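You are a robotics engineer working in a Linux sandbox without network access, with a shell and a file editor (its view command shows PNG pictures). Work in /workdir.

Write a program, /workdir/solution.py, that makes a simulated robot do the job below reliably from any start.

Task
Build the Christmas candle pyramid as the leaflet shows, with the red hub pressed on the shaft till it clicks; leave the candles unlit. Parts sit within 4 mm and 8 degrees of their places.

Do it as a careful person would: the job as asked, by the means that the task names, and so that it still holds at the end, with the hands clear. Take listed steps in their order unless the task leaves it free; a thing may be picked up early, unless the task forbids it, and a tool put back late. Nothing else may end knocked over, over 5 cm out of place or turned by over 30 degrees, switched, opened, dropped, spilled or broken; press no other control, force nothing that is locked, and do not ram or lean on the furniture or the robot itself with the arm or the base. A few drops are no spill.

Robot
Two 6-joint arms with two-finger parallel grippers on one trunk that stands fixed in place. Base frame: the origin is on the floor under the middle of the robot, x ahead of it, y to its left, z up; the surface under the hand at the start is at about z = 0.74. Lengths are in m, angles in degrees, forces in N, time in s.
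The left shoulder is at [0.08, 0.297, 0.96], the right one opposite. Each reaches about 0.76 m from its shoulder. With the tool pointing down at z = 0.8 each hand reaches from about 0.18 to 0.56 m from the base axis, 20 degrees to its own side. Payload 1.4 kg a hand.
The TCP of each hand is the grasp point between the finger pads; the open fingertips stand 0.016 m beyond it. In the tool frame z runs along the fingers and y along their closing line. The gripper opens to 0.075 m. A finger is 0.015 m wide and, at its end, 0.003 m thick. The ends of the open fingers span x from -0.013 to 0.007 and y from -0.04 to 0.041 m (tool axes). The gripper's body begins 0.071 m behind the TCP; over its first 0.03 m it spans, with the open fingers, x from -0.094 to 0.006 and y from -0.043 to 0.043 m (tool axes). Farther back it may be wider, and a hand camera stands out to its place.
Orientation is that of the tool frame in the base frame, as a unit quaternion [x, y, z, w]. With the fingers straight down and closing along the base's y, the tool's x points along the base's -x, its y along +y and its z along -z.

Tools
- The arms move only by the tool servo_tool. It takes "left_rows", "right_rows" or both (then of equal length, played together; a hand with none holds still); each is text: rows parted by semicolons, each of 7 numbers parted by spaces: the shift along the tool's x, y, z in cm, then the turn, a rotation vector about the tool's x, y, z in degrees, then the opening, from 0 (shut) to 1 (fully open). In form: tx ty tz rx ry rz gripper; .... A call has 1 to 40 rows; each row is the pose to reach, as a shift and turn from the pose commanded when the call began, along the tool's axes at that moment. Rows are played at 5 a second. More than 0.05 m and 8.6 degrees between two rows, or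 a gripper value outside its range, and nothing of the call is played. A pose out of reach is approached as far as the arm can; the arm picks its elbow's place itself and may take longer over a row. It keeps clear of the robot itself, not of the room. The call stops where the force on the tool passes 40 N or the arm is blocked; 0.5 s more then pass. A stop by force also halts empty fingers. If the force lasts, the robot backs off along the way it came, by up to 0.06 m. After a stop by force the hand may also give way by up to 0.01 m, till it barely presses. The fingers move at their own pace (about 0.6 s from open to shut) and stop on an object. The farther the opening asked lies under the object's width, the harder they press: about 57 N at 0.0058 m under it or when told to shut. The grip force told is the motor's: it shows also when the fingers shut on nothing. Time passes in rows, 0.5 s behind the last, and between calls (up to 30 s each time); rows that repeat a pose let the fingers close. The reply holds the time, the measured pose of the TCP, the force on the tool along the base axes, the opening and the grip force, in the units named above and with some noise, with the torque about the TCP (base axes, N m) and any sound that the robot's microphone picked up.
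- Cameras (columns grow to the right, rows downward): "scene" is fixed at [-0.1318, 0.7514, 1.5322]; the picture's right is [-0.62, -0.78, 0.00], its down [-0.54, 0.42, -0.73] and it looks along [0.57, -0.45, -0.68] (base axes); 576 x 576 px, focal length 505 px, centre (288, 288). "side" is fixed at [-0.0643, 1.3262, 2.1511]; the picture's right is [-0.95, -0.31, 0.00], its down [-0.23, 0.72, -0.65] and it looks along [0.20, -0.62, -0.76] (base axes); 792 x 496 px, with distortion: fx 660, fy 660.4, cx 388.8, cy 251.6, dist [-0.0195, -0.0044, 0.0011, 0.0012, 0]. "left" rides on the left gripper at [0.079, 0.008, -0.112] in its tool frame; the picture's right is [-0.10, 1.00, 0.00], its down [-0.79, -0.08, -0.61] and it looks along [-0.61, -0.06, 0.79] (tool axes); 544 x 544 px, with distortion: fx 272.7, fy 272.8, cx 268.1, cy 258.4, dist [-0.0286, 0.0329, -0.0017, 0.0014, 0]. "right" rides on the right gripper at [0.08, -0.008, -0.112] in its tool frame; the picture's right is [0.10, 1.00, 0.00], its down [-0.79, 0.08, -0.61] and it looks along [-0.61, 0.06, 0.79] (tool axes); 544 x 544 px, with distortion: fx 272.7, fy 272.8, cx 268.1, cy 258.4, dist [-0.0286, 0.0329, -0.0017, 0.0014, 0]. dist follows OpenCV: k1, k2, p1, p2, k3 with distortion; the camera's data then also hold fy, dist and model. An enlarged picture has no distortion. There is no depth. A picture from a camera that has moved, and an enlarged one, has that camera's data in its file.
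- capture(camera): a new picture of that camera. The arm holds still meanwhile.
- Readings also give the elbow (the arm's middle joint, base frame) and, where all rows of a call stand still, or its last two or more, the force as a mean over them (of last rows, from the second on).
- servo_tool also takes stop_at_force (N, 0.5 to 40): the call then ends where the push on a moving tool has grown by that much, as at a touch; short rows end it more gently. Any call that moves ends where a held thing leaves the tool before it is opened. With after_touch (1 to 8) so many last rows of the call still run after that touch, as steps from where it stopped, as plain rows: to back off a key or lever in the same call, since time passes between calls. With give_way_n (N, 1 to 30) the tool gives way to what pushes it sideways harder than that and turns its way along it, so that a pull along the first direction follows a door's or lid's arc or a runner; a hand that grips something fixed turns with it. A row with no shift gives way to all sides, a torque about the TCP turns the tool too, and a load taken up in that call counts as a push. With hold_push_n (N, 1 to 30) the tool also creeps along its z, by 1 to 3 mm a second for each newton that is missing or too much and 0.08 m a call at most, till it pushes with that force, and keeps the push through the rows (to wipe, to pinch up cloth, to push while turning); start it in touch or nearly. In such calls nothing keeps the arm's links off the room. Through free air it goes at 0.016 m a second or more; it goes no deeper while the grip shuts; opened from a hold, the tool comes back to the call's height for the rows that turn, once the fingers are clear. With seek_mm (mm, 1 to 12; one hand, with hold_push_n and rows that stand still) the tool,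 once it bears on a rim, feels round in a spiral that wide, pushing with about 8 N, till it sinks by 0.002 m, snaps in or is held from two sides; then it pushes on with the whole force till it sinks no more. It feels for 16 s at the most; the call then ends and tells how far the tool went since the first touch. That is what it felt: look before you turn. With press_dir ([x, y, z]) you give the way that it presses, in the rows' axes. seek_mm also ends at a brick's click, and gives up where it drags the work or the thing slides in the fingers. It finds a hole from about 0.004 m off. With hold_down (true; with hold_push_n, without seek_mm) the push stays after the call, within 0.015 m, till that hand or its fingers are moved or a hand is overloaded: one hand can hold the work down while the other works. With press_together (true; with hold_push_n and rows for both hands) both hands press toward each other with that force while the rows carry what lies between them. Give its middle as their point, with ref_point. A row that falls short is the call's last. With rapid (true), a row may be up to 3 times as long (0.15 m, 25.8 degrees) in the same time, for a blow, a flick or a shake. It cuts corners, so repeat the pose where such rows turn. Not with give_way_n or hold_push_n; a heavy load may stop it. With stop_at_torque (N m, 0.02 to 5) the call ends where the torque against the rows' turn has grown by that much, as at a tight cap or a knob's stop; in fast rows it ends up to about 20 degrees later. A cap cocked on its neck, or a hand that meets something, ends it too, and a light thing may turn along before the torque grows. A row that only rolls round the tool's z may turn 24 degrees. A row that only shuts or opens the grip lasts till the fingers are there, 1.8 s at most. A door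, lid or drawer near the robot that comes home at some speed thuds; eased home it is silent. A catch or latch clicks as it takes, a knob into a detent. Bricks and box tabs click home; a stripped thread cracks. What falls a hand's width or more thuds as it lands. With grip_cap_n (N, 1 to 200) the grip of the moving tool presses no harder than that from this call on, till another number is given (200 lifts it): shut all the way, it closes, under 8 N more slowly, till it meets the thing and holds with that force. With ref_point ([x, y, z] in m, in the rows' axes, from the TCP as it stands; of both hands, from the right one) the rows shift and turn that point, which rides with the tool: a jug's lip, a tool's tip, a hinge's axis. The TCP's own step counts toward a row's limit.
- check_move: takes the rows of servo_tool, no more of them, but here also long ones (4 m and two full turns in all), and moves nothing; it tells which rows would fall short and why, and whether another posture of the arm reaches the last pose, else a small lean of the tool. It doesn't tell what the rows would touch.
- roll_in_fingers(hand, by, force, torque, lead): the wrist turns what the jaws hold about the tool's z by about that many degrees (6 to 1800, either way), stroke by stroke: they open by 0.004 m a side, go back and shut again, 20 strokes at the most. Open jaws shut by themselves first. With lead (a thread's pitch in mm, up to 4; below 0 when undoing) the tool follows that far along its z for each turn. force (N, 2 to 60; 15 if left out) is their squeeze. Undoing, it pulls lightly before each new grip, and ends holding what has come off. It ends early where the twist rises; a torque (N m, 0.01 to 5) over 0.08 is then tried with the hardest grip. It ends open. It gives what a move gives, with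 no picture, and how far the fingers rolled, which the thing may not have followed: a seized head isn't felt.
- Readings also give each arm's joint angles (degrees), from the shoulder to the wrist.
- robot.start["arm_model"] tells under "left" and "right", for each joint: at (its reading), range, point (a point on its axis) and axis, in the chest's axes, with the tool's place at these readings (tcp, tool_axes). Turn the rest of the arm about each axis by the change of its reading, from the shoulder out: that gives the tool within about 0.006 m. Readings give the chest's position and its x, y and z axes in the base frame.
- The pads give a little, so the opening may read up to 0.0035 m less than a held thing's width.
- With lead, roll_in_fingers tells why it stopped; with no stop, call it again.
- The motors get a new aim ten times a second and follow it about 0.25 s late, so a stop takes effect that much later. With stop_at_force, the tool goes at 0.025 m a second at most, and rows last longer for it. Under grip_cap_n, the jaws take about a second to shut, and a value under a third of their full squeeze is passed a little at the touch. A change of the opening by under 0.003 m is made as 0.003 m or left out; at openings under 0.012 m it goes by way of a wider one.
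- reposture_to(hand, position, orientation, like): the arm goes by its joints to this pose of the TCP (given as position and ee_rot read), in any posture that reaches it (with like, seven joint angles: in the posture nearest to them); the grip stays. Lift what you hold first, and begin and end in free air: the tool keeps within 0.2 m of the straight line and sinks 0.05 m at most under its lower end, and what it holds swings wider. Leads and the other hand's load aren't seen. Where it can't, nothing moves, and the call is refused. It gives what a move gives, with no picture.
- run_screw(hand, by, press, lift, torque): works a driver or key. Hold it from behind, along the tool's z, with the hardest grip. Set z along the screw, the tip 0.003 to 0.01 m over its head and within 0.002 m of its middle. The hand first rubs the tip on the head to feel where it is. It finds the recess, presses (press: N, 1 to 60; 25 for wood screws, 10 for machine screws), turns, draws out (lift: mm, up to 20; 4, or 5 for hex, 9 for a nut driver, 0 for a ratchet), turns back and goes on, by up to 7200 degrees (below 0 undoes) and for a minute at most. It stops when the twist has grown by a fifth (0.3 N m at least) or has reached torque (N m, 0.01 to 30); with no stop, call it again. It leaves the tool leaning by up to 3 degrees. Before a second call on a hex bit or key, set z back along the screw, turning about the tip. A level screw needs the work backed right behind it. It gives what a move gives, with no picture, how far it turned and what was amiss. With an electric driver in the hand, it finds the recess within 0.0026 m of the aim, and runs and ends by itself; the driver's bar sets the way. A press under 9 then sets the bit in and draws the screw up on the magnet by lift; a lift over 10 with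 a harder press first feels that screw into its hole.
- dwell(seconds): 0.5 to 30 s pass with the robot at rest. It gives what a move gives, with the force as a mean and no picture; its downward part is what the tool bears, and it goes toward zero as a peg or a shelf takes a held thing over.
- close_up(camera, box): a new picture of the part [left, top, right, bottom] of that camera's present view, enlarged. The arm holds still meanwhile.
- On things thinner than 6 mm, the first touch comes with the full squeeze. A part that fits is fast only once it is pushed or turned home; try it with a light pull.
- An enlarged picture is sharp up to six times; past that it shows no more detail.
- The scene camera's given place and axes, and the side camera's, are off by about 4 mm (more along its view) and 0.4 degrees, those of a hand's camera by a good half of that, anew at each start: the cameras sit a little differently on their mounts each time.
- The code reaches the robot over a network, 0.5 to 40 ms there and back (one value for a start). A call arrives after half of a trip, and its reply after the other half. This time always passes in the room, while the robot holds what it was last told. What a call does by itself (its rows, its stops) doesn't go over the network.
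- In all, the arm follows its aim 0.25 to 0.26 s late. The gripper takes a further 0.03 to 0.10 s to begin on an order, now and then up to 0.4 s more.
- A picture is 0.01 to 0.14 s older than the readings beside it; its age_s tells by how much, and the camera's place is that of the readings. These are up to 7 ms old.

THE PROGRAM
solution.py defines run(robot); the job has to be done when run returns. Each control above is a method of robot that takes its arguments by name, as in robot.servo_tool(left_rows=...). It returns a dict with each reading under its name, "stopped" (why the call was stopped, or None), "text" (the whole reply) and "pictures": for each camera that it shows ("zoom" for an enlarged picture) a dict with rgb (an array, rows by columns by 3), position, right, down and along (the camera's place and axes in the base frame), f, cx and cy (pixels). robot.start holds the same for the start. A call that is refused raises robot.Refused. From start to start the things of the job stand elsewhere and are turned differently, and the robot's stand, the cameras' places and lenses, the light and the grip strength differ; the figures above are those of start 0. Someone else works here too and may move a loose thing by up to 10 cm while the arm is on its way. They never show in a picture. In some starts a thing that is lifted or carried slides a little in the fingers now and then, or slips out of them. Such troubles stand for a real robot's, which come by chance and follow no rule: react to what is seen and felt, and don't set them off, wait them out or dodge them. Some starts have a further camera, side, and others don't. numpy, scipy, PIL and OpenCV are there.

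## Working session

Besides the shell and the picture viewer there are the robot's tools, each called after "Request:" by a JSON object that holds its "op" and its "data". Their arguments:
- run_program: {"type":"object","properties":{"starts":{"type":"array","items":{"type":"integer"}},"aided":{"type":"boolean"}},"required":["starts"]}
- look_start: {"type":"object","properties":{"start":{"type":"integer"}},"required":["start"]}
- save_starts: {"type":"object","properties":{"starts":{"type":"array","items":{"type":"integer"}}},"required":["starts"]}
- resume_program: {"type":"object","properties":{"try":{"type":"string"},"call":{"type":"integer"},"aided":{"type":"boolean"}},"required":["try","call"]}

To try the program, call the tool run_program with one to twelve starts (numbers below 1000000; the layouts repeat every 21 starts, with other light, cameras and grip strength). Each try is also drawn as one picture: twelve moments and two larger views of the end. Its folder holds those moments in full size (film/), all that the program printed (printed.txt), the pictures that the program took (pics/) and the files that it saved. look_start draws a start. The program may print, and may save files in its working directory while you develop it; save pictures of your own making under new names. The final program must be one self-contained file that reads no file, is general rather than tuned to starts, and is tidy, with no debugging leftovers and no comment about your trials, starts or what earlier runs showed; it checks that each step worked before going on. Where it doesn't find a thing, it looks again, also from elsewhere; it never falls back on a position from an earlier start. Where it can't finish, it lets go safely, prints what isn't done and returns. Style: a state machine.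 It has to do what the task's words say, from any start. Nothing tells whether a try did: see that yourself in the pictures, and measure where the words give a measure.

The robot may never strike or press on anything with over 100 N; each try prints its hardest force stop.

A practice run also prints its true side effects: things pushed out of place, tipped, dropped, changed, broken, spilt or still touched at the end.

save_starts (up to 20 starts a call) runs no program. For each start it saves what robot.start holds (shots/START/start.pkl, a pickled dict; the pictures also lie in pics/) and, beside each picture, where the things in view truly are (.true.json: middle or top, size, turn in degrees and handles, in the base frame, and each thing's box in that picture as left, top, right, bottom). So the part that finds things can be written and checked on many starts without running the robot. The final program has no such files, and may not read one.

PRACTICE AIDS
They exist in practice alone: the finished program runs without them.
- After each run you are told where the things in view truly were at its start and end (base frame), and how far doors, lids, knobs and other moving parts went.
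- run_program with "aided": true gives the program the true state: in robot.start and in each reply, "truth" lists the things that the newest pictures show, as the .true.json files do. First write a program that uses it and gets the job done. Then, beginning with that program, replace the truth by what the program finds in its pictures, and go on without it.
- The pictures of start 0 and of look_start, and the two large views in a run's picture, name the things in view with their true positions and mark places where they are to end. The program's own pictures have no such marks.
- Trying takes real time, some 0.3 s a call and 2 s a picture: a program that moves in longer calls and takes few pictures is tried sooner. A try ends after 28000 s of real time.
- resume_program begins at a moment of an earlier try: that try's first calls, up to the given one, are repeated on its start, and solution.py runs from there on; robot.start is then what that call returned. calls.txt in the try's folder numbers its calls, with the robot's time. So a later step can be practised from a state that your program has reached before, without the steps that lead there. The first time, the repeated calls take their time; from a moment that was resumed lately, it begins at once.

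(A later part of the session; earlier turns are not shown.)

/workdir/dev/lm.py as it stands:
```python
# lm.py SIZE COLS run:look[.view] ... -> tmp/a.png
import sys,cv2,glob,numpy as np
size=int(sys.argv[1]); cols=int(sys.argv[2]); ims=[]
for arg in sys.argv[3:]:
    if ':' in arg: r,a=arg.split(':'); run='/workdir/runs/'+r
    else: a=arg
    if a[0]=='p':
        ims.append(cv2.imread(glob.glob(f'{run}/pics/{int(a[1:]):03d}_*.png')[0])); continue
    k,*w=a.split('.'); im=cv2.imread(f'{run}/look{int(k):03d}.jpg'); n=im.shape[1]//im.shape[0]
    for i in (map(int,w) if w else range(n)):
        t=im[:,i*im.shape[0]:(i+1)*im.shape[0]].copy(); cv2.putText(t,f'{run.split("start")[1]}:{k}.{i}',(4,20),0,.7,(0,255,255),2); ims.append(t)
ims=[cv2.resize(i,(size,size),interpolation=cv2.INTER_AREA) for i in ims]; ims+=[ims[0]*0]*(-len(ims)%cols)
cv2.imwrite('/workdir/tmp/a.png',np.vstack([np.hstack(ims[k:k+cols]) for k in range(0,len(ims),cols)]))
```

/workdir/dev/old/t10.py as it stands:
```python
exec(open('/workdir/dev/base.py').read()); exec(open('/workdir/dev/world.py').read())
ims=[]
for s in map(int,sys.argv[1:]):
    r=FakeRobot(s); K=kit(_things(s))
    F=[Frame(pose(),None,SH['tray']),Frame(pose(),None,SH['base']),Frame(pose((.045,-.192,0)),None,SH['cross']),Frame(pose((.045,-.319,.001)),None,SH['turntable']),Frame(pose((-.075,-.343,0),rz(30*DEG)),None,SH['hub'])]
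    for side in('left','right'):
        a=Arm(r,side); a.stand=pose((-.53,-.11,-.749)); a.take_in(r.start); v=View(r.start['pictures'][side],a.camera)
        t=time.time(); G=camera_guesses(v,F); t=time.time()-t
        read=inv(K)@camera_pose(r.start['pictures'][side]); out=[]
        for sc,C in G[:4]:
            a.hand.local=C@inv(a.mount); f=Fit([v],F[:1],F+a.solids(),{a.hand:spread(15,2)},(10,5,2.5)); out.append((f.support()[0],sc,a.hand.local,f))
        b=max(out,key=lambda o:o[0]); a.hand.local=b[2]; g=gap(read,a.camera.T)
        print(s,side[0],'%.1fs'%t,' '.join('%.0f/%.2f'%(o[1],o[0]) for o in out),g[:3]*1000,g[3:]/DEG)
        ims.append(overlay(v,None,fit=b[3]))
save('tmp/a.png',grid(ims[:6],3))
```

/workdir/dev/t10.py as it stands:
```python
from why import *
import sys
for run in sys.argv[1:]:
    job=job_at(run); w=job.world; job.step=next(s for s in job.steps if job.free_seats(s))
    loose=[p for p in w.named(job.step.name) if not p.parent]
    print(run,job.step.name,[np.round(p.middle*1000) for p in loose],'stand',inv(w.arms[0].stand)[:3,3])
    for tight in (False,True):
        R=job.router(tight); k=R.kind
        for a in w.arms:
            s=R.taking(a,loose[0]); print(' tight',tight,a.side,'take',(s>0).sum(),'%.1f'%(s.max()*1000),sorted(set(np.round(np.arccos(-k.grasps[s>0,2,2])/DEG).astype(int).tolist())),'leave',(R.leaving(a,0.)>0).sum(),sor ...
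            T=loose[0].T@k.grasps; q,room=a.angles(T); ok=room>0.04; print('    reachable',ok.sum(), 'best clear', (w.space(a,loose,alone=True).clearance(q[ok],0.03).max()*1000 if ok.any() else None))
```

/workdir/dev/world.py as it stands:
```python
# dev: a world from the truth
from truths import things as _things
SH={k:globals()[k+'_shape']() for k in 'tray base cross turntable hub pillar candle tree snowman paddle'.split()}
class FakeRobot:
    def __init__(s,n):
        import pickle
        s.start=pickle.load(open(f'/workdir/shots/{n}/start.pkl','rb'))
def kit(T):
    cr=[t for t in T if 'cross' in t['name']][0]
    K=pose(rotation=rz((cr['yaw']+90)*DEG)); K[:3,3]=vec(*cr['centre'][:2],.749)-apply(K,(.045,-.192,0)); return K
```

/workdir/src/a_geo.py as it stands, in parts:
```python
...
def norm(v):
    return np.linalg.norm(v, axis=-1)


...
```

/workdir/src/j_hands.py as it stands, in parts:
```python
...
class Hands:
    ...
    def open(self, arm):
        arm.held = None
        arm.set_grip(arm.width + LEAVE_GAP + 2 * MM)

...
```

```bash
cd /workdir; export OMP_NUM_THREADS=1 OPENBLAS_NUM_THREADS=1; grep -n "found cross\|confirm cross" runs/040_start141/dev.txt; ls runs/040_start141/look* | tail -1; awk '/^== /{n=$4} n==443' runs/040_start141/dev.txt | grep "look" | cut -c1-60; cd dev; timeout 200 python3 t10.py 040_start141
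```

```text
28:   found cross 0.94 [  44.31 -191.64    1.  ] tilt 0 yaw -0
495:   confirm cross 0.06/809 [-3.35 -3.85  0.81 -0.   -0.   31.96]
496:   found cross 0.95 [  42.96 -190.48   -0.18] tilt 0 yaw -1
553:   confirm cross 0.04/956 [  0.33   1.61  -0.83   0.     0.   -41.12]
554:   found cross 0.53 [  47.76 -143.64   19.2 ] tilt 169 yaw 6
580:   confirm cross 0.83/927 [-0.48 -0.16  0.2  -1.65 -0.2  -1.46]
621:   confirm cross 0.80/769 [ 0.02 -0.13  0.12  0.29 -0.07  0.12]
662:   confirm cross 0.81/907 [-0.05  0.06  0.01 -0.16 -0.08 -0.07]
703:   confirm cross 0.82/910 [ 0.29  0.18 -0.4  -0.15 -0.03 -0.03]
744:   confirm cross 0.82/774 [-0.27 -0.02  0.2   0.13  0.09  0.05]
785:   confirm cross 0.80/1020 [-0.04 -0.03  0.26 -0.25 -0.09 -0.14]
826:   confirm cross 0.80/866 [ 0.35  0.08 -0.46  0.25  0.08  0.16]
runs/040_start141/look205.jpg
     look 110 tray 0.72/774 | l   0.0  -0.4  -0.4  -0.1  -0.
     look 111 tray 0.71/685 | l  -0.1   0.5  -0.0   0.1  -0.
     look 112 tray 0.78/770 | l  -0.5  -0.9   1.6  -0.1   0.
     look 113 tray 0.82/724 | l  -0.7  -0.0   0.7  -0.0  -0.
     look 114 tray 0.76/737 | l  -0.2   0.8  -0.7   0.1   0.
     look 115 tray 0.76/632 | l  -0.0   0.2   0.2  -0.0  -0.
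     look 116 tray 0.81/707 | l   1.0  -1.3   1.0  -0.1  -0.
     look 117 tray 0.86/591 | r  -1.0   1.2   1.5   0.1  -0.
     look 118 tray 0.75/590 | r   0.2  -2.1   2.0  -0.1   0.
     look 119 tray 0.88/545 | r   1.7   0.6  -0.2   0.1  -0.
     look 120 tray 0.78/547 | r   1.9  -1.3  -0.9  -0.2  -0.
     look 121 tray 0.77/559 | r   0.0   0.2   1.5   0.1   0.
040_start141 cross [array([  47., -142.,    7.])] stand [0.53 0.12 0.74]
 tight False left take 0 0.0 [] leave 592 [15, 24, 30, 36, 42, 45, 48, 54, 60, 75]
    reachable 0 best clear None
 tight False right take 0 0.0 [] leave 240 [42, 48, 54, 60, 75]
    reachable 0 best clear None
 tight True left take 0 0.0 [] leave 592 [15, 24, 30, 36, 42, 45, 48, 54, 60, 75]
    reachable 0 best clear None
 tight True right take 0 0.0 [] leave 240 [42, 48, 54, 60, 75]
    reachable 0 best clear None
```

```bash
cd /workdir/dev; rm -f ../tmp/a.png; python3 lm.py 520 3 040_start141:118.1 119.1 120.1 && ls ../tmp/a.png
```

```text
../tmp/a.png
```

View /workdir/tmp/a.png

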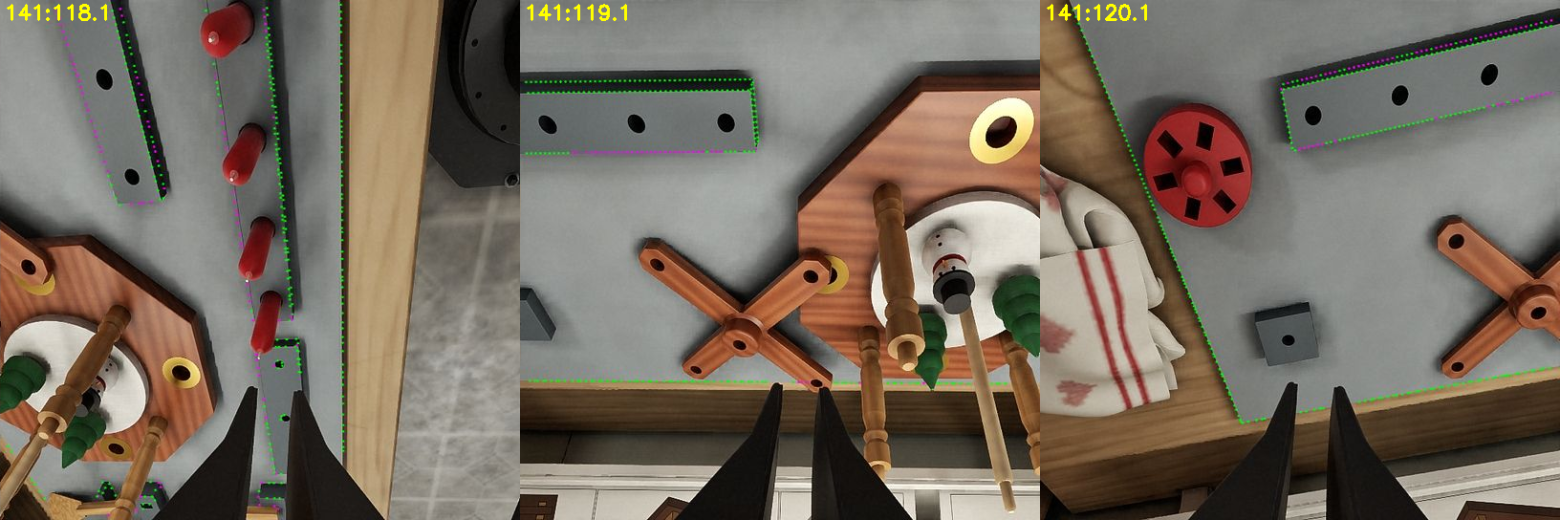

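```bash
cd /workdir; sed -n '/^def detect/,$p' src/e_find.py; awk '/^== /{n=$4} n>=380 && n<=1100' runs/040_start128/dev.txt | grep -v '^      \|     look\|confirm\|settle\|== choose\|== plan\|== recover\|rotor' | cut -c1-170 | head -100
```

```text
def detect(kind, count, views, guesses, solids):
    """Up to count frames with the kind's shape that the views bear out and that lie in none of the solids."""
    tried, found = [], []
    for score, T in guesses:
        frame = Frame(T, None, kind.shape)
        if score > 0.15 and len(tried) < kind.tries and sum(norm(frame.middle - other.middle) < 22 * MM for other in tried) < 3 and not any(
                overlap(frame, other, 6 * MM) for other in solids[1:]):
            tried.append(frame)
    marks = [refine(frame, best_views(views, frame, 3), solids, 4, (9, 6, 3)) for frame in tried]
    for (share, _), frame in sorted(zip(marks, tried), key=lambda item: -item[0][1]):
        if share > 0.3 and len(found) < count and not any(overlap(frame, other) for other in found + solids[1:]):
            frame, share = best_fit(twins(frame), best_views(views, frame, 5), solids + found, 2, (5, 4, 3))
            frame.share = share  # dev
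            if share > 0.48:
                found.append(frame)
    return found
== verify call 401 cpu 185
   route pillar 13.0 [('right', 42, array([-0.,  0., 68.]))] turn 0 1.5s
== take call 401 cpu 187
   grasp miss [-1.15 -0.65  0.03] [-3.13 -0.31  0.85]
   width 14.5 15.0
   lifted [-0.16 -0.1  -2.7 ]
   route pillar 13.0 [] turn 0 0.0s
== put call 413 cpu 187
   put right lean 43 [ 36.21 -13.22   7.87] 13.0
   eyes 2 [array([ 0.66,  0.38, -0.64]), array([ 0.43, -0.45, -0.78])] 0.34788144064648685
   at [ -2.08  -1.21 -20.25] [-0.47  0.82  0.  ] short [-1.84  0.35 -2.81] [-8.97 -5.74  0.25]
   at [ 0.59 -0.21 -5.78] [-0.05  0.14  0.  ] short [ 0.75 -0.23 -0.65] [-7.54 -4.89 -0.02]
   at [-0.14  0.4   8.33] [-0.31  0.03  0.  ] short [ 0.39 -0.6   3.14] [ 6.94  4.6  -0.39]
   at [ 0.13  0.28 10.2 ] [-0.27 -0.04  0.  ] short [1.36 0.4  1.22] [2.56 2.54 6.24]
   final [-0.4  -0.06  0.41  0.14  0.18 -0.  ] at [ 52.36 -51.84   7.59]
== verify call 438 cpu 189
   route pillar 0.3 [('left', 90, array([-2.,  4., 73.])), ('right', 75, array([-1.,  0., 16.])), ('left', 42, array([ -0.,  -0., 118.]))] turn 0 1.1s
== take call 438 cpu 190
   grasp near [-4.13 -5.88 16.28] [-1.94  1.11 14.87]
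   grasp near [-3.4  -6.63 15.79] [-7.27  6.72 18.19]
   grasp near [-3.47 -6.93 15.76] [-7.9   6.24 19.58]
   grasp near [-3.42 -7.3  15.64] [-7.57  6.73 17.78]
   grasp near [-3.67 -7.31 15.64] [-7.3   6.53 19.28]
   grasp near [-3.58 -7.46 15.58] [-6.91  6.62 19.89]
   grasp near [-3.4  -7.9  15.46] [-7.1   6.53 19.29]
   grasp near [-3.49 -8.32 15.48] [-7.01  5.93 18.99]
   grasp near [-3.85 -8.67 15.62] [-6.92  4.83 18.69]
   grasp near [-3.62 -8.99 15.49] [-4.11  1.57 19.73]
   grasp near [-3.76 -8.99 15.61] [-5.48  5.6  17.11]
!! trouble Blocked('the fingers do not get round the pillar') 
== survey call 478 cpu 191
   found pillar 0.91 [-233.83 -230.23    4.77] tilt 80 yaw 110
   found pillar 0.61 [-102.08 -213.54   25.76] tilt 89 yaw -103
   route pillar 7.7 [('right', 105, array([ -0.,  -1., 120.])), ('left', 30, array([ 0.,  0., 68.]))] turn 0 1.5s
== take call 515 cpu 236
   grasp miss [-1.74  0.    8.54] [ 0.3  -1.2   3.61]
   grasp near [-2.24  0.44  1.03] [-3.22 -0.5   0.05]
   grasp miss [-4.62 -3.29  4.34] [-0.85 -3.65 13.8 ]
   grasp near [-2.18 -0.97  0.62] [ 2.72  0.31 -0.65]
   grasp miss [-4.48 -3.07  5.66] [ 1.6  -6.82 16.35]
!! trouble Blocked('the fingers do not get round the pillar') 
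== survey call 543 cpu 237
   route pillar 6.7 [('right', 75, array([ 0., -1., 17.])), ('left', 30, array([ 0.,  0., 68.]))] turn 0 1.4s
== take call 581 cpu 242
   grasp miss [1.13 0.96 0.31] [-2.74 -1.01  0.26]
   width 14.1 16.0
   lifted [ 0.68  1.07 -2.59]
   route pillar 13.0 [('right', 74, array([ 0., -0., 14.])), ('left', 24, array([ 0.,  0., 68.]))] turn 0 0.3s
== hand_over call 592 cpu 243
   grasp miss [ 0.39  1.15 -0.28] [-1.35  2.93  0.58]
   width 14.3 15.0
   route pillar 12.9 [] turn 0 0.0s
== put call 608 cpu 244
   put left lean 24 [53.26 89.31  8.  ] 13.0
   eyes 2 [array([ 0.54, -0.28, -0.79]), array([-0. ,  0.8, -0.6])] 0.3469863774428222
   at [ -1.11  -0.48 -15.42] [ 0.1   0.37 -0.  ] short [-0.31 -0.61 -0.13] [-7.64  2.76 -0.54]
   at [-0.48 -0.06 -5.61] [ 0.13  0.27 -0.  ] short [-0.23 -0.13 -0.56] [-7.54  3.15  0.16]
   at [-0.07  0.08  4.46] [-0.18 -0.14  0.  ] short [-0.79 -1.29 -0.03] [ 8.08 -1.86 -0.85]
   at [ 0.11  0.25 10.3 ] [ 0.03 -0.02 -0.  ] short [ 0.37 -0.42  1.13] [-2.81  1.05  6.85]
   final [-0.47  0.32  0.66  0.03  0.08 -0.  ] at [52.49 51.74  7.34]
== verify call 633 cpu 246
   route pillar 7.8 [('right', 105, array([ -0.,  -1., 119.])), ('left', 165, array([ 0., -0., 18.])), ('right', 36, array([  0.,  -0., 118.]))] turn 0 1.8s
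== take call 633 cpu 248
!! trouble Lost('the pillar is not where it was') 
== survey call 638 cpu 249
== survey call 676 cpu 287
   found pillar 0.49 [-103.78 -180.73   -5.28] tilt 68 yaw -22
   route pillar 12.2 [('right', 30, array([ -0.,  -1., 118.]))] turn 0 2.1s
== take call 714 cpu 322
!! trouble Lost('the pillar is not where it was') 
== survey call 718 cpu 323
   route pillar 8.6 [('right', 60, array([ -0.,  -1., 119.]))] turn 0 3.3s
== take call 756 cpu 328
   grasp miss [-1.72  0.31  4.8 ] [-11.15  -4.99  30.44]
!! trouble Blocked('the fingers do not get round the pillar') 
== survey call 767 cpu 328
   route pillar 3.5 [('right', 45, array([ 1.,  6., 68.]))] turn 0 1.3s
== take call 805 cpu 333
   grasp miss [-1.49  0.94  1.15] [-2.7  -2.6   6.86]
   width 13.899999999999999 15.0
   lifted [ 0.54  0.18 -2.09]
   route pillar 11.8 [] turn 0 0.0s
== put call 816 cpu 333
   put right lean 45 [-66.52   4.28   8.  ] 11.8
   eyes 2 [array([ 0.09, -0.08, -0.99]), array([ 0.09, -0.95, -0.31])] 0.27200183492609203
   at [ -1.46  -0.39 -19.88] [-0.17  0.22 -0.  ] short [ 0.55  0.98 -1.75] [-4.05 -7.67  0.56]
   at [ 0.08  0.91 -5.8 ] [ 0.21 -0.06  0.  ] short [ 0.72  1.29 -0.88] [-2.93 -6.41  1.57]
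   at [-0.11  1.07  4.66] [ 0.32 -0.43  0.  ] short [ 1.1  -0.17  0.87] [-0.25  2.01  0.79]
   at [-0.07  0.95 10.37] [0.29 0.21 0.  ] short [0.55 2.06 0.79] [-3.24 -6.09  3.16]
   final [-0.34  0.62  0.39  0.17  0.09  0.  ] at [-51.53 -52.53   7.61]
== verify call 842 cpu 335
   route pillar 2.6 [('right', 60, array([-1.,  6., 66.])), ('left', 105, array([ 0.,  1., 18.])), ('right', 42, array([ 0.,  0., 68.]))] turn 0 5.0s
== take call 842 cpu 337
!! trouble Lost('the pillar is not where it was') 
== survey call 847 cpu 338
   found pillar 0.88 [-137.89 -131.97    7.89] tilt 90 yaw -1
   route pillar 4.1 [('right', 90, array([ -0.,  -1., 119.])), ('left', 75, array([ 1.,  0., 17.])), ('right', 42, array([ 0.,  0., 68.]))] turn 0 1.3s
== take call 885 cpu 353
   grasp near [ 0.62 -0.52 -0.44] [-2.72 -0.52 -0.14]
   grasp miss [ 0.75 -0.5   3.57] [ 1.04 -2.4  17.23]
```

```bash
cd /workdir; awk '/^== /{n=$4} n>=0 && n<=440' runs/040_start128/dev.txt | grep 'found\|route\|!!\|stroke\|moved\|examined\|== surv\|== take\|confirm pillar\|confirm base' | cut -c1-170; ls runs/040_start128/ck*
```

```text
== survey call 0 cpu 1
   found base 0.93 [-0.05  0.14 -0.  ] tilt 0 yaw -0
   found candle 0.78 [-162.46  -54.59    0.14] tilt 0 yaw 39
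   found candle 0.79 [-162.67 -151.52    1.  ] tilt 0 yaw -99
   found candle 0.76 [-162.45 -102.94   -0.1 ] tilt 0 yaw -111
   found candle 0.71 [-162.88 -200.01   -0.02] tilt 0 yaw 0
   found pillar 0.82 [ -88.2  -275.52    3.96] tilt 0 yaw 69
   found pillar 0.86 [ -87.92 -138.03    2.45] tilt 0 yaw 0
   found pillar 0.74 [ -87.96 -229.41    3.41] tilt 0 yaw 37
   found pillar 0.74 [ -87.96 -183.49    2.96] tilt 0 yaw 122
   found tree 0.79 [-162.22   56.55    3.5 ] tilt 0 yaw -145
   found tree 0.83 [-201.6   -54.8     0.43] tilt 0 yaw -129
   found hub 0.95 [-145.64 -337.73    1.19] tilt 0 yaw -22
   found cross 0.94 [  45.03 -191.81   -0.12] tilt 0 yaw -0
   found turntable 0.97 [  44.94 -318.81    1.24] tilt 0 yaw -0
   found snowman 0.81 [-231.64  218.38   -6.54] tilt 0 yaw 159
   found paddle 0.94 [-140.9   245.58    9.11] tilt 2 yaw -0
   found paddle 0.97 [-140.73  170.58    7.99] tilt 2 yaw -0
   found paddle 0.93 [-174.01  295.92    8.62] tilt 1 yaw 41
   found paddle 0.87 [ -5.08 320.43   9.63] tilt 3 yaw 0
   found paddle 0.88 [ -4.88 170.69   7.34] tilt 2 yaw -0
   found paddle 0.85 [ -4.56 245.98   7.24] tilt 3 yaw -0
   route turntable 13.0 [('right', 42, array([ 1.,  0., 97.]))] turn 0 4.0s
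== take call 43 cpu 47
   route turntable 13.0 [] turn 0 0.1s
!! trouble Lost('the base is not where it was') 
== survey call 71 cpu 50
   confirm base 0.08/1553 [-1.88  4.74 -0.26 -0.    0.01 -1.63]
   confirm pillar 0.83/340 [-0.02 -0.46 -1.12  0.05  0.04 -0.3 ]
   confirm pillar 0.27/374 [-1.73 -1.67  1.39 -0.01 -0.02  0.29]
   confirm pillar 0.15/344 [-2.38 -1.81  2.55  0.02 -0.   -0.13]
   confirm pillar 0.05/379 [-1.18 -1.08 -1.45  0.   -0.   -0.01]
   found base 0.92 [-6.63 47.12  0.  ] tilt 0 yaw -10
   found pillar 0.79 [-108.57 -171.54    7.21] tilt 89 yaw -43
   found cross 0.90 [ 52.01 -99.05  -0.26] tilt 0 yaw 21
   found turntable 0.78 [ -36.25 -191.89   60.98] tilt 109 yaw -15
   confirm pillar 0.03/279 [-0.27  1.46  0.5   0.   -0.    0.  ]
   confirm pillar 0.03/281 [-2.5   2.92 -1.91 -0.   -0.01 -0.  ]
   confirm pillar 0.01/416 [ 0.03 -2.34  0.03  0.01  0.01  0.  ]
   confirm pillar 0.02/324 [-1.25 -2.4   0.47 -0.   -0.   -0.  ]
   confirm pillar 0.03/279 [-0.27  1.46  0.5   0.   -0.    0.  ]
   confirm pillar 0.03/281 [-2.5   2.92 -1.91 -0.   -0.01 -0.  ]
   confirm pillar 0.01/416 [ 0.03 -2.34  0.03  0.01  0.01  0.  ]
   confirm pillar 0.02/324 [-1.25 -2.4   0.47 -0.   -0.   -0.  ]
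   confirm pillar 0.03/279 [-0.27  1.46  0.5   0.   -0.    0.  ]
   confirm pillar 0.03/281 [-2.5   2.92 -1.91 -0.   -0.01 -0.  ]
   confirm pillar 0.01/416 [ 0.03 -2.34  0.03  0.01  0.01  0.  ]
   confirm pillar 0.02/324 [-1.25 -2.4   0.47 -0.   -0.   -0.  ]
== survey call 109 cpu 105
   confirm base 0.94/1664 [ 0.02 -0.53  0.01  0.    0.07  0.04]
   confirm pillar 0.86/330 [-0.03  0.1   0.39  0.05  0.02 -0.28]
   confirm pillar 0.68/434 [-0.44 -0.1   1.24  0.27 -0.19  0.24]
   confirm pillar 0.03/194 [-1.1   3.46  0.69 -0.01 -0.   -0.  ]
   confirm pillar 0.01/209 [-0.24 -1.96 -0.88  0.    0.    0.  ]
   confirm pillar 0.04/304 [-0.83  2.22 -0.8  -0.01 -0.01 -0.  ]
   confirm pillar 0.04/360 [ 3.27 -0.1   0.22  0.    0.01  0.  ]
   confirm pillar 0.03/194 [-1.1   3.46  0.69 -0.01 -0.   -0.  ]
   confirm pillar 0.01/209 [-0.24 -1.96 -0.88  0.    0.    0.  ]
   confirm pillar 0.04/304 [-0.83  2.22 -0.8  -0.01 -0.01 -0.  ]
   confirm pillar 0.04/360 [ 3.27 -0.1   0.22  0.    0.01  0.  ]
   confirm pillar 0.03/194 [-1.1   3.46  0.69 -0.01 -0.   -0.  ]
   confirm pillar 0.01/209 [-0.24 -1.96 -0.88  0.    0.    0.  ]
   confirm pillar 0.04/304 [-0.83  2.22 -0.8  -0.01 -0.01 -0.  ]
   confirm pillar 0.04/360 [ 3.27 -0.1   0.22  0.    0.01  0.  ]
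   confirm pillar 0.03/194 [-1.1   3.46  0.69 -0.01 -0.   -0.  ]
   confirm pillar 0.01/209 [-0.24 -1.96 -0.88  0.    0.    0.  ]
   confirm pillar 0.04/304 [-0.83  2.22 -0.8  -0.01 -0.01 -0.  ]
   confirm pillar 0.04/360 [ 3.27 -0.1   0.22  0.    0.01  0.  ]
   route turntable 13.0 [('right', 105, array([ 2., -3., 65.])), ('left', 18, array([ -0.,   0., 137.]))] turn 0 0.8s
== take call 147 cpu 154
   route turntable 13.0 [('right', 105, array([ 1., -2., 65.])), ('left', 18, array([ -0.,   0., 137.]))] turn 0 0.2s
   route turntable 13.0 [] turn 0 0.0s
   route snowman 9.9 [('left', 0, array([ 0., -0., 45.]))] turn 90 9.9s
   stroke turntable turntable left lean 24 at [  2.3   -3.98 141.24] 90 [0. 0. 0.] share 1.00 12.6
   moved [-0.03 -0.57 -0.17] [ 0.35 -0.06 90.17]
   route snowman 10.1 [('left', 0, array([ 0., -0., 45.]))] turn 0 0.9s
== take call 218 cpu 166
   route snowman 12.0 [('left', 2, array([ 0., -1., 45.])), ('right', 165, array([ 0., -0., 18.])), ('left', 15, array([ 0., -0., 45.]))] turn 0 2.8s
   route snowman 13.0 [('right', 163, array([ 1., -0., 16.])), ('left', 0, array([ 0., -0., 45.]))] turn 0 0.4s
   route snowman 13.0 [] turn 0 0.0s
   route tree 8.3 [('right', 60, array([ 3.,  1., 50.]))] turn 0 2.5s
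== take call 325 cpu 178
   route tree 11.0 [] turn 0 0.0s
   route tree 11.4 [('left', 15, array([ 1.,  0., 37.]))] turn 0 3.8s
== take call 364 cpu 182
   route tree 12.9 [] turn 0 0.0s
   route pillar 13.0 [('right', 42, array([-0.,  0., 68.]))] turn 0 1.5s
== take call 401 cpu 187
   route pillar 13.0 [] turn 0 0.0s
   route pillar 0.3 [('left', 90, array([-2.,  4., 73.])), ('right', 75, array([-1.,  0., 16.])), ('left', 42, array([ -0.,  -0., 118.]))] turn 0 1.1s
== take call 438 cpu 190
!! trouble Blocked('the fingers do not get round the pillar') 
runs/040_start128/ck0043.pkl
runs/040_start128/ck0147.pkl
runs/040_start128/ck0201.pkl
runs/040_start128/ck0218.pkl
runs/040_start128/ck0325.pkl
runs/040_start128/ck0364.pkl
runs/040_start128/ck0401.pkl
runs/040_start128/ck0438.pkl
runs/040_start128/ck0515.pkl
runs/040_start128/ck0581.pkl
runs/040_start128/ck0633.pkl
runs/040_start128/ck0714.pkl
runs/040_start128/ck0756.pkl
runs/040_start128/ck0805.pkl
runs/040_start128/ck0842.pkl
runs/040_start128/ck0885.pkl
runs/040_start128/ck0947.pkl
runs/040_start128/ck0986.pkl
runs/040_start128/ck1044.pkl
runs/040_start128/ck1120.pkl
runs/040_start128/ck1187.pkl
runs/040_start128/ck1208.pkl
runs/040_start128/ck1245.pkl
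runs/040_start128/ck1263.pkl
runs/040_start128/ck1303.pkl
runs/040_start128/ck1340.pkl
runs/040_start128/ck1379.pkl
runs/040_start128/ck1422.pkl
runs/040_start128/ck1438.pkl
runs/040_start128/ck1476.pkl
runs/040_start128/ck1524.pkl
runs/040_start128/ck1538.pkl
runs/040_start128/ck1579.pkl
runs/040_start128/ck1593.pkl
runs/040_start128/ck1652.pkl
runs/040_start128/ck1707.pkl
runs/040_start128/ck1741.pkl
runs/040_start128/ck1812.pkl
runs/040_start128/ck1839.pkl
runs/040_start128/ck1880.pkl
```

```bash
cd /workdir; awk '/^== /{n=$4} n>=54 && n<71' runs/040_start128/dev.txt | cut -c1-170; sed -n '55,72p' runs/040_start128/calls.txt | cut -c1-120; cd dev; rm -f ../tmp/a.png; python3 lm.py 390 4 040_start128:16 18 19
```

```text
== plan call 54 cpu 47
   route turntable 13.0 [] turn 0 0.1s
== put call 54 cpu 47
   put right lean 42 [-0.05  0.14  6.  ] 13.0
   eyes 2 [array([ 0.46,  0.52, -0.72]), array([ 0.36, -0.76, -0.54])] 0.2762742565566667
     look 18 tray 0.56/671 | r  -0.2  -1.6  -0.3  -0.2  -0.2   0.0 m3 | l  -1.0   0.5   0.4   0.0   0.2   0.1 m1
       turntable 0.11/655   6.1   2.2  -7.0  -1.0   3.9   0.6 | sd   0.5   0.5   1.1   1.0   0.7   1.1
       base      0.05/645   3.4   0.4   0.0  -0.0  -0.0   2.0 | sd   0.3   0.5   0.1   0.0   0.0   0.2
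     look 19 WIDE tray 0.61/640 | r   0.1  -1.5  -0.3  -0.2  -0.1   0.0 m3 | l  -1.2   0.3   0.5   0.1   0.1   0.0 m1
       turntable 0.13/669   3.2   7.4 -18.2  -1.7   8.1   4.9 | sd   0.5   0.5   0.8   2.4   0.4   2.0
       base      0.09/744   6.8  30.2  -0.0   0.0   0.0   0.7 | sd   0.3   0.4   0.1   0.0   0.0   0.3
!! trouble Lost('the base is not where it was') 
== recover call 60 cpu 48
     look 20 tray 0.64/794 | r  -0.0  -1.4  -0.3  -0.2  -0.1   0.0 m3 | l  -1.2  -0.6   0.9   0.1   0.1  -0.1 m3
   regain 0.48 [ 30.95  36.02 140.01  82.01 -97.74   7.29]
== lay_down call 66 cpu 50
55 94.6 s servo_tool
56 98.4 s servo_tool
57 98.4 s capture
58 98.5 s capture
59 98.5 s close_up
60 98.5 s close_up
61 100.6 s dwell
62 101.9 s servo_tool
63 102.0 s capture
64 102.0 s capture
65 102.0 s close_up
66 102.0 s close_up
67 107.5 s servo_tool
68 114.2 s servo_tool
69 115.9 s servo_tool
70 117.0 s servo_tool
71 118.8 s servo_tool
72 123.6 s servo_tool
```

```bash
cd /workdir/dev; rm -f ../tmp/a.png; python3 lm.py 390 4 040_start128:17 18 20 && ls ../tmp/a.png
```

```text
../tmp/a.png
```

View /workdir/tmp/a.png

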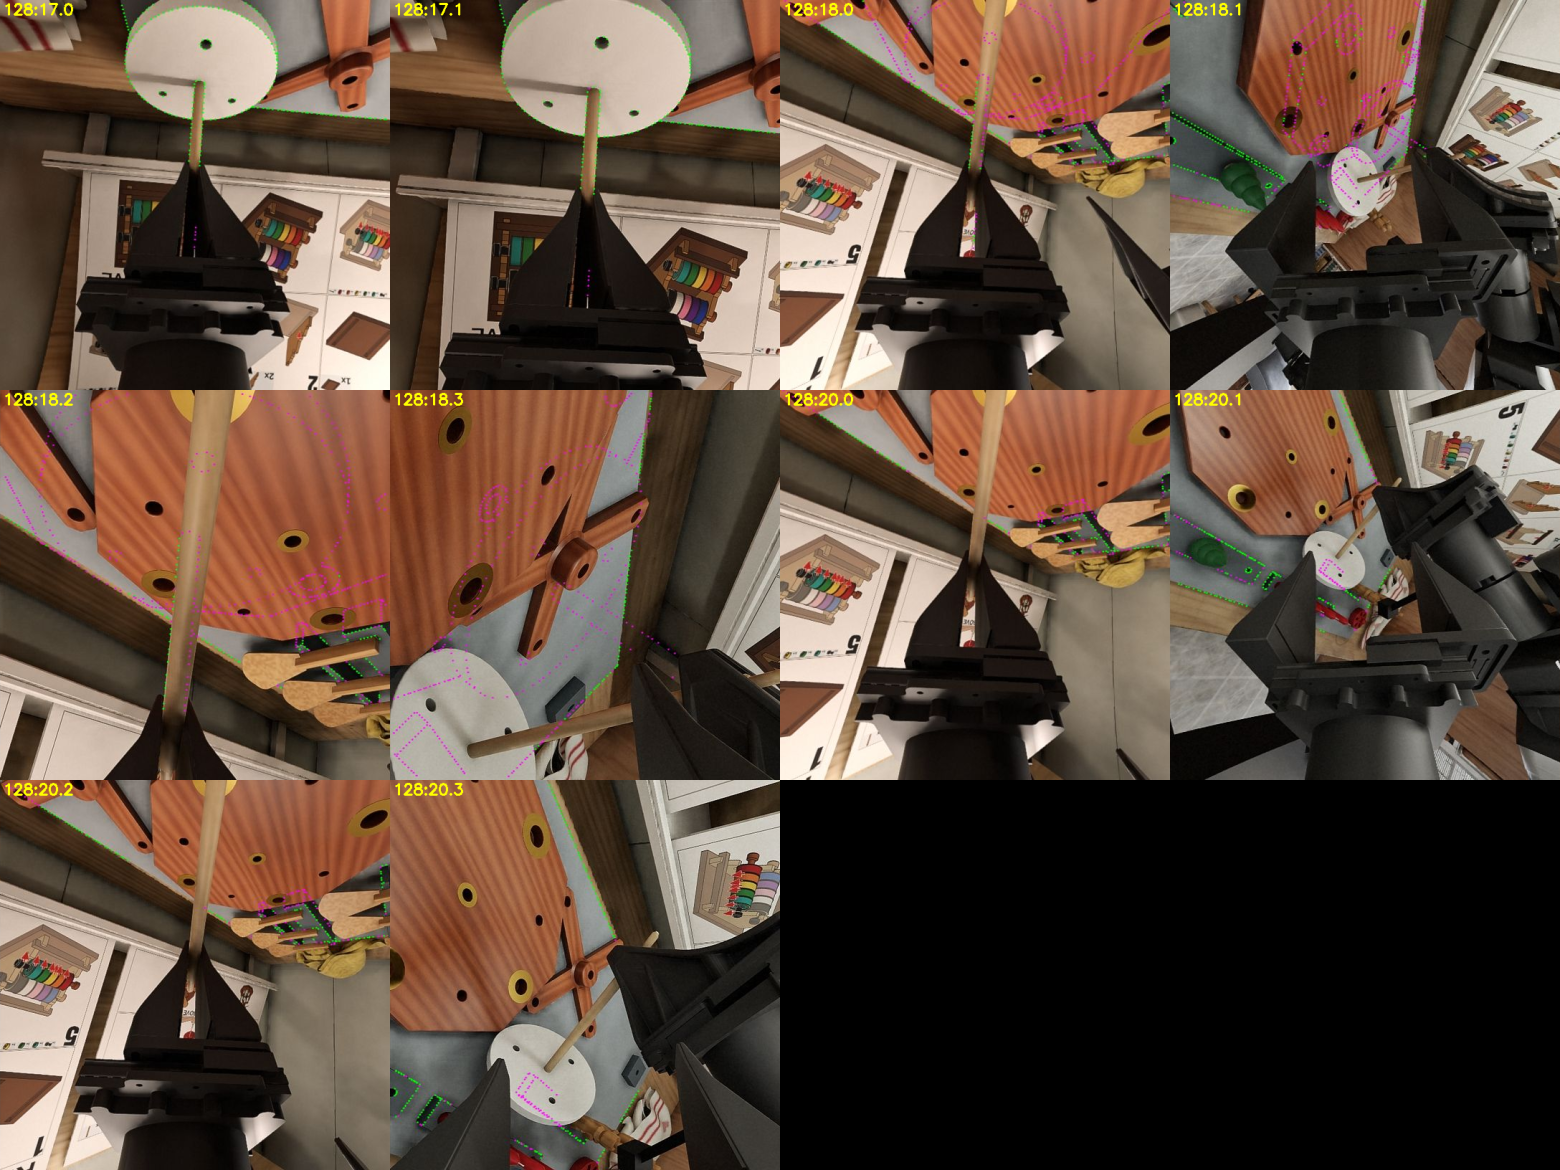

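```bash
cd /workdir; cat > dev/slides.py <<'E'
import glob,sys,re,numpy as np
for d in sorted(sum((glob.glob(f'/workdir/runs/{r}_*') for r in sys.argv[1:]),[])):
    L=open(d+'/dev.txt').read().split('\n')
    for i,l in enumerate(L):
        if l.startswith('== '): st=l.split()[1],l.split()[3]
        if l.startswith('   route'): name=l.split()[1]
        if l.startswith('   eyes'):
            rows=[]
            for m in L[i+1:i+14]:
                if m.startswith('       '+name): rows.append(m)
                if m.startswith(('   at','!!')): break
            best=max(rows,key=lambda r:float(r.split()[1].split('/')[0])) if rows else None
            if best:
                v=np.array(best.split('|')[0].split()[2:8],float); s=float(best.split()[1].split('/')[0])
                if np.linalg.norm(v[:3])>5 or np.linalg.norm(v[3:])>8 or s<.4: print(d[-12:],st[1],name,s,v,m[:50] if m[0]=='!' else '')
        if 'left the tool' in l or l.startswith('   regain'): print(d[-12:],st,name,l[:110])
E
python3 dev/slides.py 035 036 039 040 | cut -c1-170
```

```text
/035_start70 1025 paddle 0.81 [ 6.  -0.6 -4.9  2.5  9.2  1.4] 
/035_start71 ('recover', '830') paddle    regain 0.91 [-0.31 -0.03  0.22 -0.4  -0.35  0.57]
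/035_start71 ('recover', '851') paddle    regain 0.92 [-0.38  0.15  0.38  0.01  0.01  0.79]
/035_start71 ('recover', '872') paddle    regain 0.91 [-1.32  0.01  0.09 -0.13  0.09 -0.18]
/035_start71 ('recover', '893') paddle    regain 0.89 [-0.92  0.02  0.27 -0.3  -0.06  0.39]
/035_start71 ('recover', '966') paddle    regain 0.92 [-0.21 -0.26 -0.14 -0.77 -0.27  0.16]
/035_start71 ('recover', '986') paddle    regain 0.91 [-0.44 -0.31 -0.13 -1.16 -0.19  0.19]
/035_start71 ('recover', '1013') paddle    regain 0.90 [-0.25 -0.18  0.08 -0.74 -0.02  0.17]
/035_start71 ('recover', '1033') paddle    regain 0.89 [ 0.16 -0.1   0.29 -0.54 -0.05  0.79]
/035_start71 ('recover', '1114') paddle    regain 0.91 [-0.18 -0.   -0.18  0.04  0.09  0.16]
/035_start73 ('recover', '885') paddle    regain 0.89 [ 0.51 -0.19 -0.39 -1.08  0.48 -0.95]
/035_start73 ('recover', '892') paddle    regain 0.93 [-0.04 -0.07  0.01 -0.06 -0.02 -0.05]
/035_start73 ('recover', '898') paddle    regain 0.95 [ 0.05 -0.23  0.06 -0.11 -0.03 -0.22]
/035_start73 ('recover', '904') paddle    regain 0.92 [-0.02  0.17  0.06 -0.05  0.05 -0.01]
/035_start75 179 tree 0.75 [-0.1  0.1 -0.  -0.1  0.3 -8.8] 
/035_start76 ('recover', '730') paddle    regain 0.76 [-0.83  0.72 -0.19  0.03  0.66 -0.45]
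/035_start76 737 paddle 0.58 [-2.3 -0.5  4.7  0.6 -1.  -0.3] 
/035_start76 ('recover', '748') paddle    regain 0.86 [-1.99  1.98  0.22  0.07 -0.08  0.07]
/035_start79 190 tree 0.76 [ 3.2  0.2  1.5  0.3  9.7 -0.2] 
/035_start79 242 tree 0.85 [ -0.1  -0.4   0.   -0.5  -0.1 -13.4] 
/035_start83 ('recover', '1106') paddle    regain 0.86 [ 0.07  0.28  0.09  0.97 -2.11  0.37]
/035_start83 ('recover', '1127') paddle    regain 0.87 [-0.06  0.24  0.39  0.48  0.34 -0.16]
/035_start83 ('recover', '1147') paddle    regain 0.88 [ 0.39  0.24  0.04  0.34 -1.99 -0.42]
/035_start83 ('recover', '1167') paddle    regain 0.86 [ 0.91  0.31  0.02  0.85 -2.01  0.06]
036_start102 ('take', '366') cross !! trouble Stopped('stopped in row 6 (right hand): the held thing left the tool; the commanded pose is now the
036_start102 ('recover', '1055') paddle    regain 0.83 [-0.11 -0.02 -0.6   0.77  0.85 -0.13]
/036_start84 ('recover', '175') tree    regain 0.79 [-0.41  0.25 -0.88  0.76  1.12  0.9 ]
/036_start84 ('recover', '242') tree    regain 0.84 [ 0.07 -0.26 -0.6   0.    0.2   0.68]
/036_start87 165 tree 0.78 [ -3.6   0.3  -3.4  -0.1 -13.6  -1.5] 
/036_start87 940 paddle 0.68 [-2.2 -0.8  6.1  0.8 -0.7 -0.5] 
/036_start90 ('steer', '443') candle !! trouble Stopped('stopped in row 14 (left hand): the held thing left the tool; the commanded pose is now the
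/036_start97 137 tree 0.8 [-1.7  0.4 -3.6 -0.7 -9.5 -0.7] 
/036_start99 ('recover', '186') tree    regain 0.70 [0.07 0.17 0.12 0.44 0.46 0.17]
/036_start99 ('recover', '199') tree    regain 0.74 [-0.07  0.11 -0.01 -0.18  0.14  0.16]
/036_start99 ('recover', '1049') paddle    regain 0.92 [-0.26  0.37  0.56  0.25 -0.26  0.2 ]
/036_start99 ('recover', '1057') paddle    regain 0.92 [-0.35 -0.01  1.22 -0.34 -0.01  0.01]
039_start105 550 candle 0.77 [-5.6 -3.6 -2.9  3.  -2.1  1.7] 
039_start105 ('recover', '652') candle    regain 0.28 [-1.36  0.89 12.53  4.48  2.27 -0.24]
039_start105 ('recover', '839') candle    regain 0.86 [-0.16  0.08  0.28 -1.15 -0.05 -0.36]
039_start105 ('recover', '940') candle    regain 0.80 [ 0.89  0.09 -0.26 -0.47 -1.16 -0.06]
039_start106 530 candle 0.81 [-4.5 -1.  -3.   1.  -2.2  0.8] 
039_start106 ('recover', '656') candle    regain 0.60 [-6.59 -6.92  9.35 -5.09  4.51  0.09]
039_start106 662 candle 0.6 [-4.2 -2.9  5.   1.2 -0.4 -0.6] 
039_start106 ('recover', '846') candle    regain 0.33 [  2.39   9.67 -12.12   7.91   0.78  -2.39]
039_start114 ('recover', '967') paddle    regain 0.90 [-0.58  2.81 -0.6  -1.44 -1.01  1.4 ]
039_start115 ('recover', '98') snowman    regain 0.81 [  -0.12   -0.05    0.25    0.57   -2.92 -115.95]
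039_start115 ('recover', '110') snowman    regain 0.80 [ -0.54   0.83  -0.33  -2.05   4.15 167.94]
039_start115 ('recover', '119') snowman    regain 0.80 [ -0.1   -0.41   0.15  -3.06   2.26 155.74]
039_start115 ('recover', '128') snowman    regain 0.81 [ -0.07  -0.18   0.05  -0.4    0.02 -16.46]
039_start115 ('recover', '392') tree    regain 0.73 [-0.38  0.31  0.18  0.08 -0.11  0.13]
039_start115 ('recover', '405') tree    regain 0.74 [-1.04  1.45  0.73 -0.44 -0.92  0.28]
039_start115 ('recover', '418') tree    regain 0.73 [-0.32  0.43  0.22 -0.18 -0.35  0.16]
039_start121 ('take', '380') cross !! trouble Stopped('stopped in row 6 (right hand): the held thing left the tool; the commanded pose is now the
039_start122 ('recover', '756') candle    regain 0.84 [-6.06  8.76  4.87  9.4   6.24  0.83]
039_start122 1106 paddle 0.83 [ 3.6 -0.6 -3.5  1.9  5.9  1.1] 
039_start124 161 tree 0.73 [ -2.2   0.2  -3.2  -0.2 -10.   -0.9] 
040_start127 ('recover', '872') paddle    regain 0.92 [ 0.31 -0.38 -1.57 -0.92 -5.15  0.17]
040_start127 ('recover', '939') paddle    regain 0.90 [-0.09  0.71  0.67  0.75 -0.73  0.04]
040_start128 54 turntable 0.13 [  3.2   7.4 -18.2  -1.7   8.1   4.9] !! trouble Lost('the base is not where it was') 
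040_start128 ('recover', '60') turntable    regain 0.48 [ 30.95  36.02 140.01  82.01 -97.74   7.29]
040_start129 ('recover', '168') snowman    regain 0.79 [-0.36  0.11 -0.72  0.25  0.16  0.1 ]
040_start129 263 tree 0.76 [-1.7  0.3 -2.3 -0.3 -8.  -0.4] 
040_start132 254 tree 0.74 [ 3.5  0.2  1.5  0.  10.5 -0.2] 
040_start132 ('steer', '550') candle !! trouble Stopped('stopped in row 8 (left hand): the held thing left the tool; the commanded pose is now the 
040_start137 451 candle 0.94 [ 1.9 -0.4 -7.5  0.4  2.2  0.3] 
040_start140 ('recover', '925') paddle    regain 0.44 [-18.41  29.22  -1.58   5.76  14.22   4.01]
040_start141 133 tree 0.79 [ 3.9 -0.3  0.3  1.8  9.2 -1. ] 
040_start141 ('take', '370') cross !! trouble Stopped('stopped in row 6 (left hand): the held thing left the tool; the commanded pose is now the 
040_start141 ('put', '436') cross !! trouble Stopped('stopped in row 6 (right hand): the held thing left the tool; the commanded pose is now the
040_start143 ('recover', '907') paddle    regain 0.85 [-1.85 -0.75  0.02  1.1   0.72 -0.31]
040_start143 ('recover', '917') paddle    regain 0.88 [ 1.09  0.29 -1.21  0.23 -0.25  0.4 ]
040_start144 ('recover', '1087') paddle    regain 0.84 [ 0.38 -0.25  1.57  1.07  0.52 -0.97]
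```

```bash
cd /workdir; for r in 040_start126 040_start129; do echo "# $r"; grep -v '^      \|     look\|confirm\|settle\|== choose\|== plan\|== recover\|rotor\|facing\|twin' runs/$r/dev.txt | grep -B13 'do not get round' | grep -v '   at \|final\|eyes\|== put\|   put\|== verify' | cut -c1-170; done
```

```text
# 040_start126
   route paddle 7.8 [] turn 0 0.0s
   route paddle 1.5 [('left', 12, array([ 3.,  0., 22.])), ('right', 90, array([32.,  7., 18.]))] turn 0 34.1s
== take call 906 cpu 219
   grasp near [-2.69 -0.44  3.95] [-19.69  -4.57  29.22]
!! trouble Blocked('the fingers do not get round the paddle') 
--
   route paddle 1.2 [('left', 76, array([22., -1., 19.])), ('right', 90, array([46.,  7., 18.]))] turn 0 55.0s
== take call 959 cpu 260
   grasp near [-1.62 -2.97  0.02] [ 1.61  4.5  -0.46]
   grasp near [-0.35 -2.7  -0.13] [1.08 1.9  0.92]
   grasp near [ 0.02 -2.78 -0.39] [-3.45 -0.8   2.53]
   grasp near [ 0.18 -2.8  -0.38] [-2.35 -0.1   2.45]
   grasp near [ 0.42 -2.79 -0.61] [0.94 1.4  3.02]
   grasp near [ 0.41 -2.79 -0.53] [3.46 2.5  2.27]
   grasp near [ 0.31 -2.83 -0.43] [2.16 2.4  1.85]
   grasp miss [ 1.36 -4.68  1.24] [-2.15 -1.31  7.56]
   grasp miss [ 1.34 -4.62  1.22] [-0.13 -3.41 11.7 ]
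   grasp miss [ 1.39 -4.6   1.14] [ 0.37 -3.01 11.41]
   grasp miss [ 1.51 -4.68  1.04] [ 0.16 -3.61 12.  ]
!! trouble Blocked('the fingers do not get round the paddle') 
--
   route paddle 1.0 [('left', 90, array([24., -5., 18.])), ('right', 90, array([46.,  7., 18.]))] turn 0 28.1s
== take call 1061 cpu 289
   grasp near [-0.24 -0.02 -0.26] [ 1.68 -0.    1.13]
   grasp miss [ 0.43 -4.08 -0.23] [0.53 2.   3.71]
   grasp miss [ 0.11 -3.96 -0.59] [-0.63  1.9   1.69]
   grasp miss [-0.14 -3.94 -0.5 ] [-1.15  1.    2.48]
   grasp miss [-0.18 -3.96 -0.41] [1.29 2.2  0.43]
   grasp miss [-0.26 -3.95 -0.28] [-0.9   2.9   0.39]
   grasp miss [-0.3  -3.96 -0.14] [-0.59  2.5  -0.21]
   grasp miss [-0.27 -3.94 -0.23] [0.19 1.2  0.41]
   grasp miss [-0.32 -4.02  0.07] [-3.45  2.1   2.83]
   grasp miss [-0.23 -3.99 -0.05] [-3.2   0.9   5.34]
   grasp miss [-0.33 -4.02  0.1 ] [-2.06  1.5   2.96]
!! trouble Blocked('the fingers do not get round the paddle') 
--
   route paddle 0.9 [('left', 90, array([21., -7., 18.])), ('right', 90, array([49.,  6., 18.])), ('left', 15, array([17.,  0., 24.]))] turn 0 26.5s
== take call 1161 cpu 324
   grasp near [-1.32 -1.41  0.69] [0.24 1.3  3.11]
   grasp miss [-1.7  -3.61 -0.18] [ 0.29  2.6  -4.49]
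   grasp miss [-1.24 -3.55  0.38] [-1.45  1.5  -2.33]
   grasp miss [-1.19 -3.65  0.25] [-2.59  4.   -0.65]
   grasp miss [-0.15 -3.82  0.04] [-0.72  3.6   0.99]
   grasp miss [ 0.59 -3.86 -0.8 ] [-2.97 -0.5   3.54]
   grasp miss [ 0.58 -3.91 -0.21] [ 1.2   1.3  -0.07]
   grasp miss [ 0.51 -3.89  0.2 ] [1.17 1.5  1.62]
   grasp miss [ 0.38 -3.75  0.94] [-1.01  0.8   5.58]
   grasp miss [ 0.27 -4.09 -0.12] [0.83 0.8  3.32]
   grasp miss [ 0.23 -4.14 -0.14] [-0.58  1.2   3.89]
!! trouble Blocked('the fingers do not get round the paddle') 
# 040_start129
   route tree 5.8 [('left', 30, array([-2., -1., 50.]))] turn 0 0.7s
== take call 291 cpu 68
   grasp miss [-0.74  7.71  4.18] [-0.91 -0.7   1.79]
   grasp near [0.08 8.47 0.93] [-0.29  0.6  -2.5 ]
   grasp near [-0.63  3.38  1.59] [-3.81 -0.4   1.08]
   grasp near [-0.36  4.42  0.13] [-0.4  0.1  0.9]
   grasp near [-0.43  4.41 -0.06] [ 0.19 -0.6   1.1 ]
   grasp near [ 0.03  4.71 -0.97] [-1.7  -0.9  -0.01]
   grasp near [ 1.54  4.18 -0.16] [ 2.    0.4  -0.29]
   grasp near [1.43 4.23 0.05] [ 2.91  0.7  -1.09]
   grasp near [0.09 4.65 0.18] [ 2.4   0.4  -0.89]
   grasp near [ 0.24  4.49 -0.19] [-2.4  -0.5   0.49]
   grasp near [ 0.16  4.35 -0.18] [-1.4  -0.    0.59]
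!! trouble Blocked('the fingers do not get round the tree') 
--
   route tree 12.0 [('left', 30, array([ 1.,  2., 36.]))] turn 0 0.7s
== take call 404 cpu 81
   grasp miss [ 0.9  -6.71  6.  ] [-1.71  0.19  1.89]
   grasp near [ 2.7  -9.03  2.02] [-0.39 -1.3  -0.8 ]
   grasp near [ 1.48 -4.48  3.83] [-1.5  -2.4   0.99]
   grasp near [ 2.07 -4.85  2.6 ] [-0.9  0.7  0.6]
   grasp near [ 2.57 -5.59  1.55] [-1.3  -0.2  -0.11]
   grasp near [ 2.51 -5.6   1.62] [ 1.3   1.3  -0.49]
   grasp near [ 2.57 -6.74  1.13] [ 0.81  2.9  -2.99]
   grasp near [ 2.26 -5.17  1.61] [-0.8 -1.3 -1.1]
   grasp near [ 2.59 -6.45  1.05] [ 1.51  1.3  -1.59]
   grasp near [ 2.53 -6.43  1.14] [ 0.21  1.7  -1.6 ]
   grasp near [ 2.53 -6.41  1.18] [ 0.71  1.6  -1.4 ]
!! trouble Blocked('the fingers do not get round the tree') 
```

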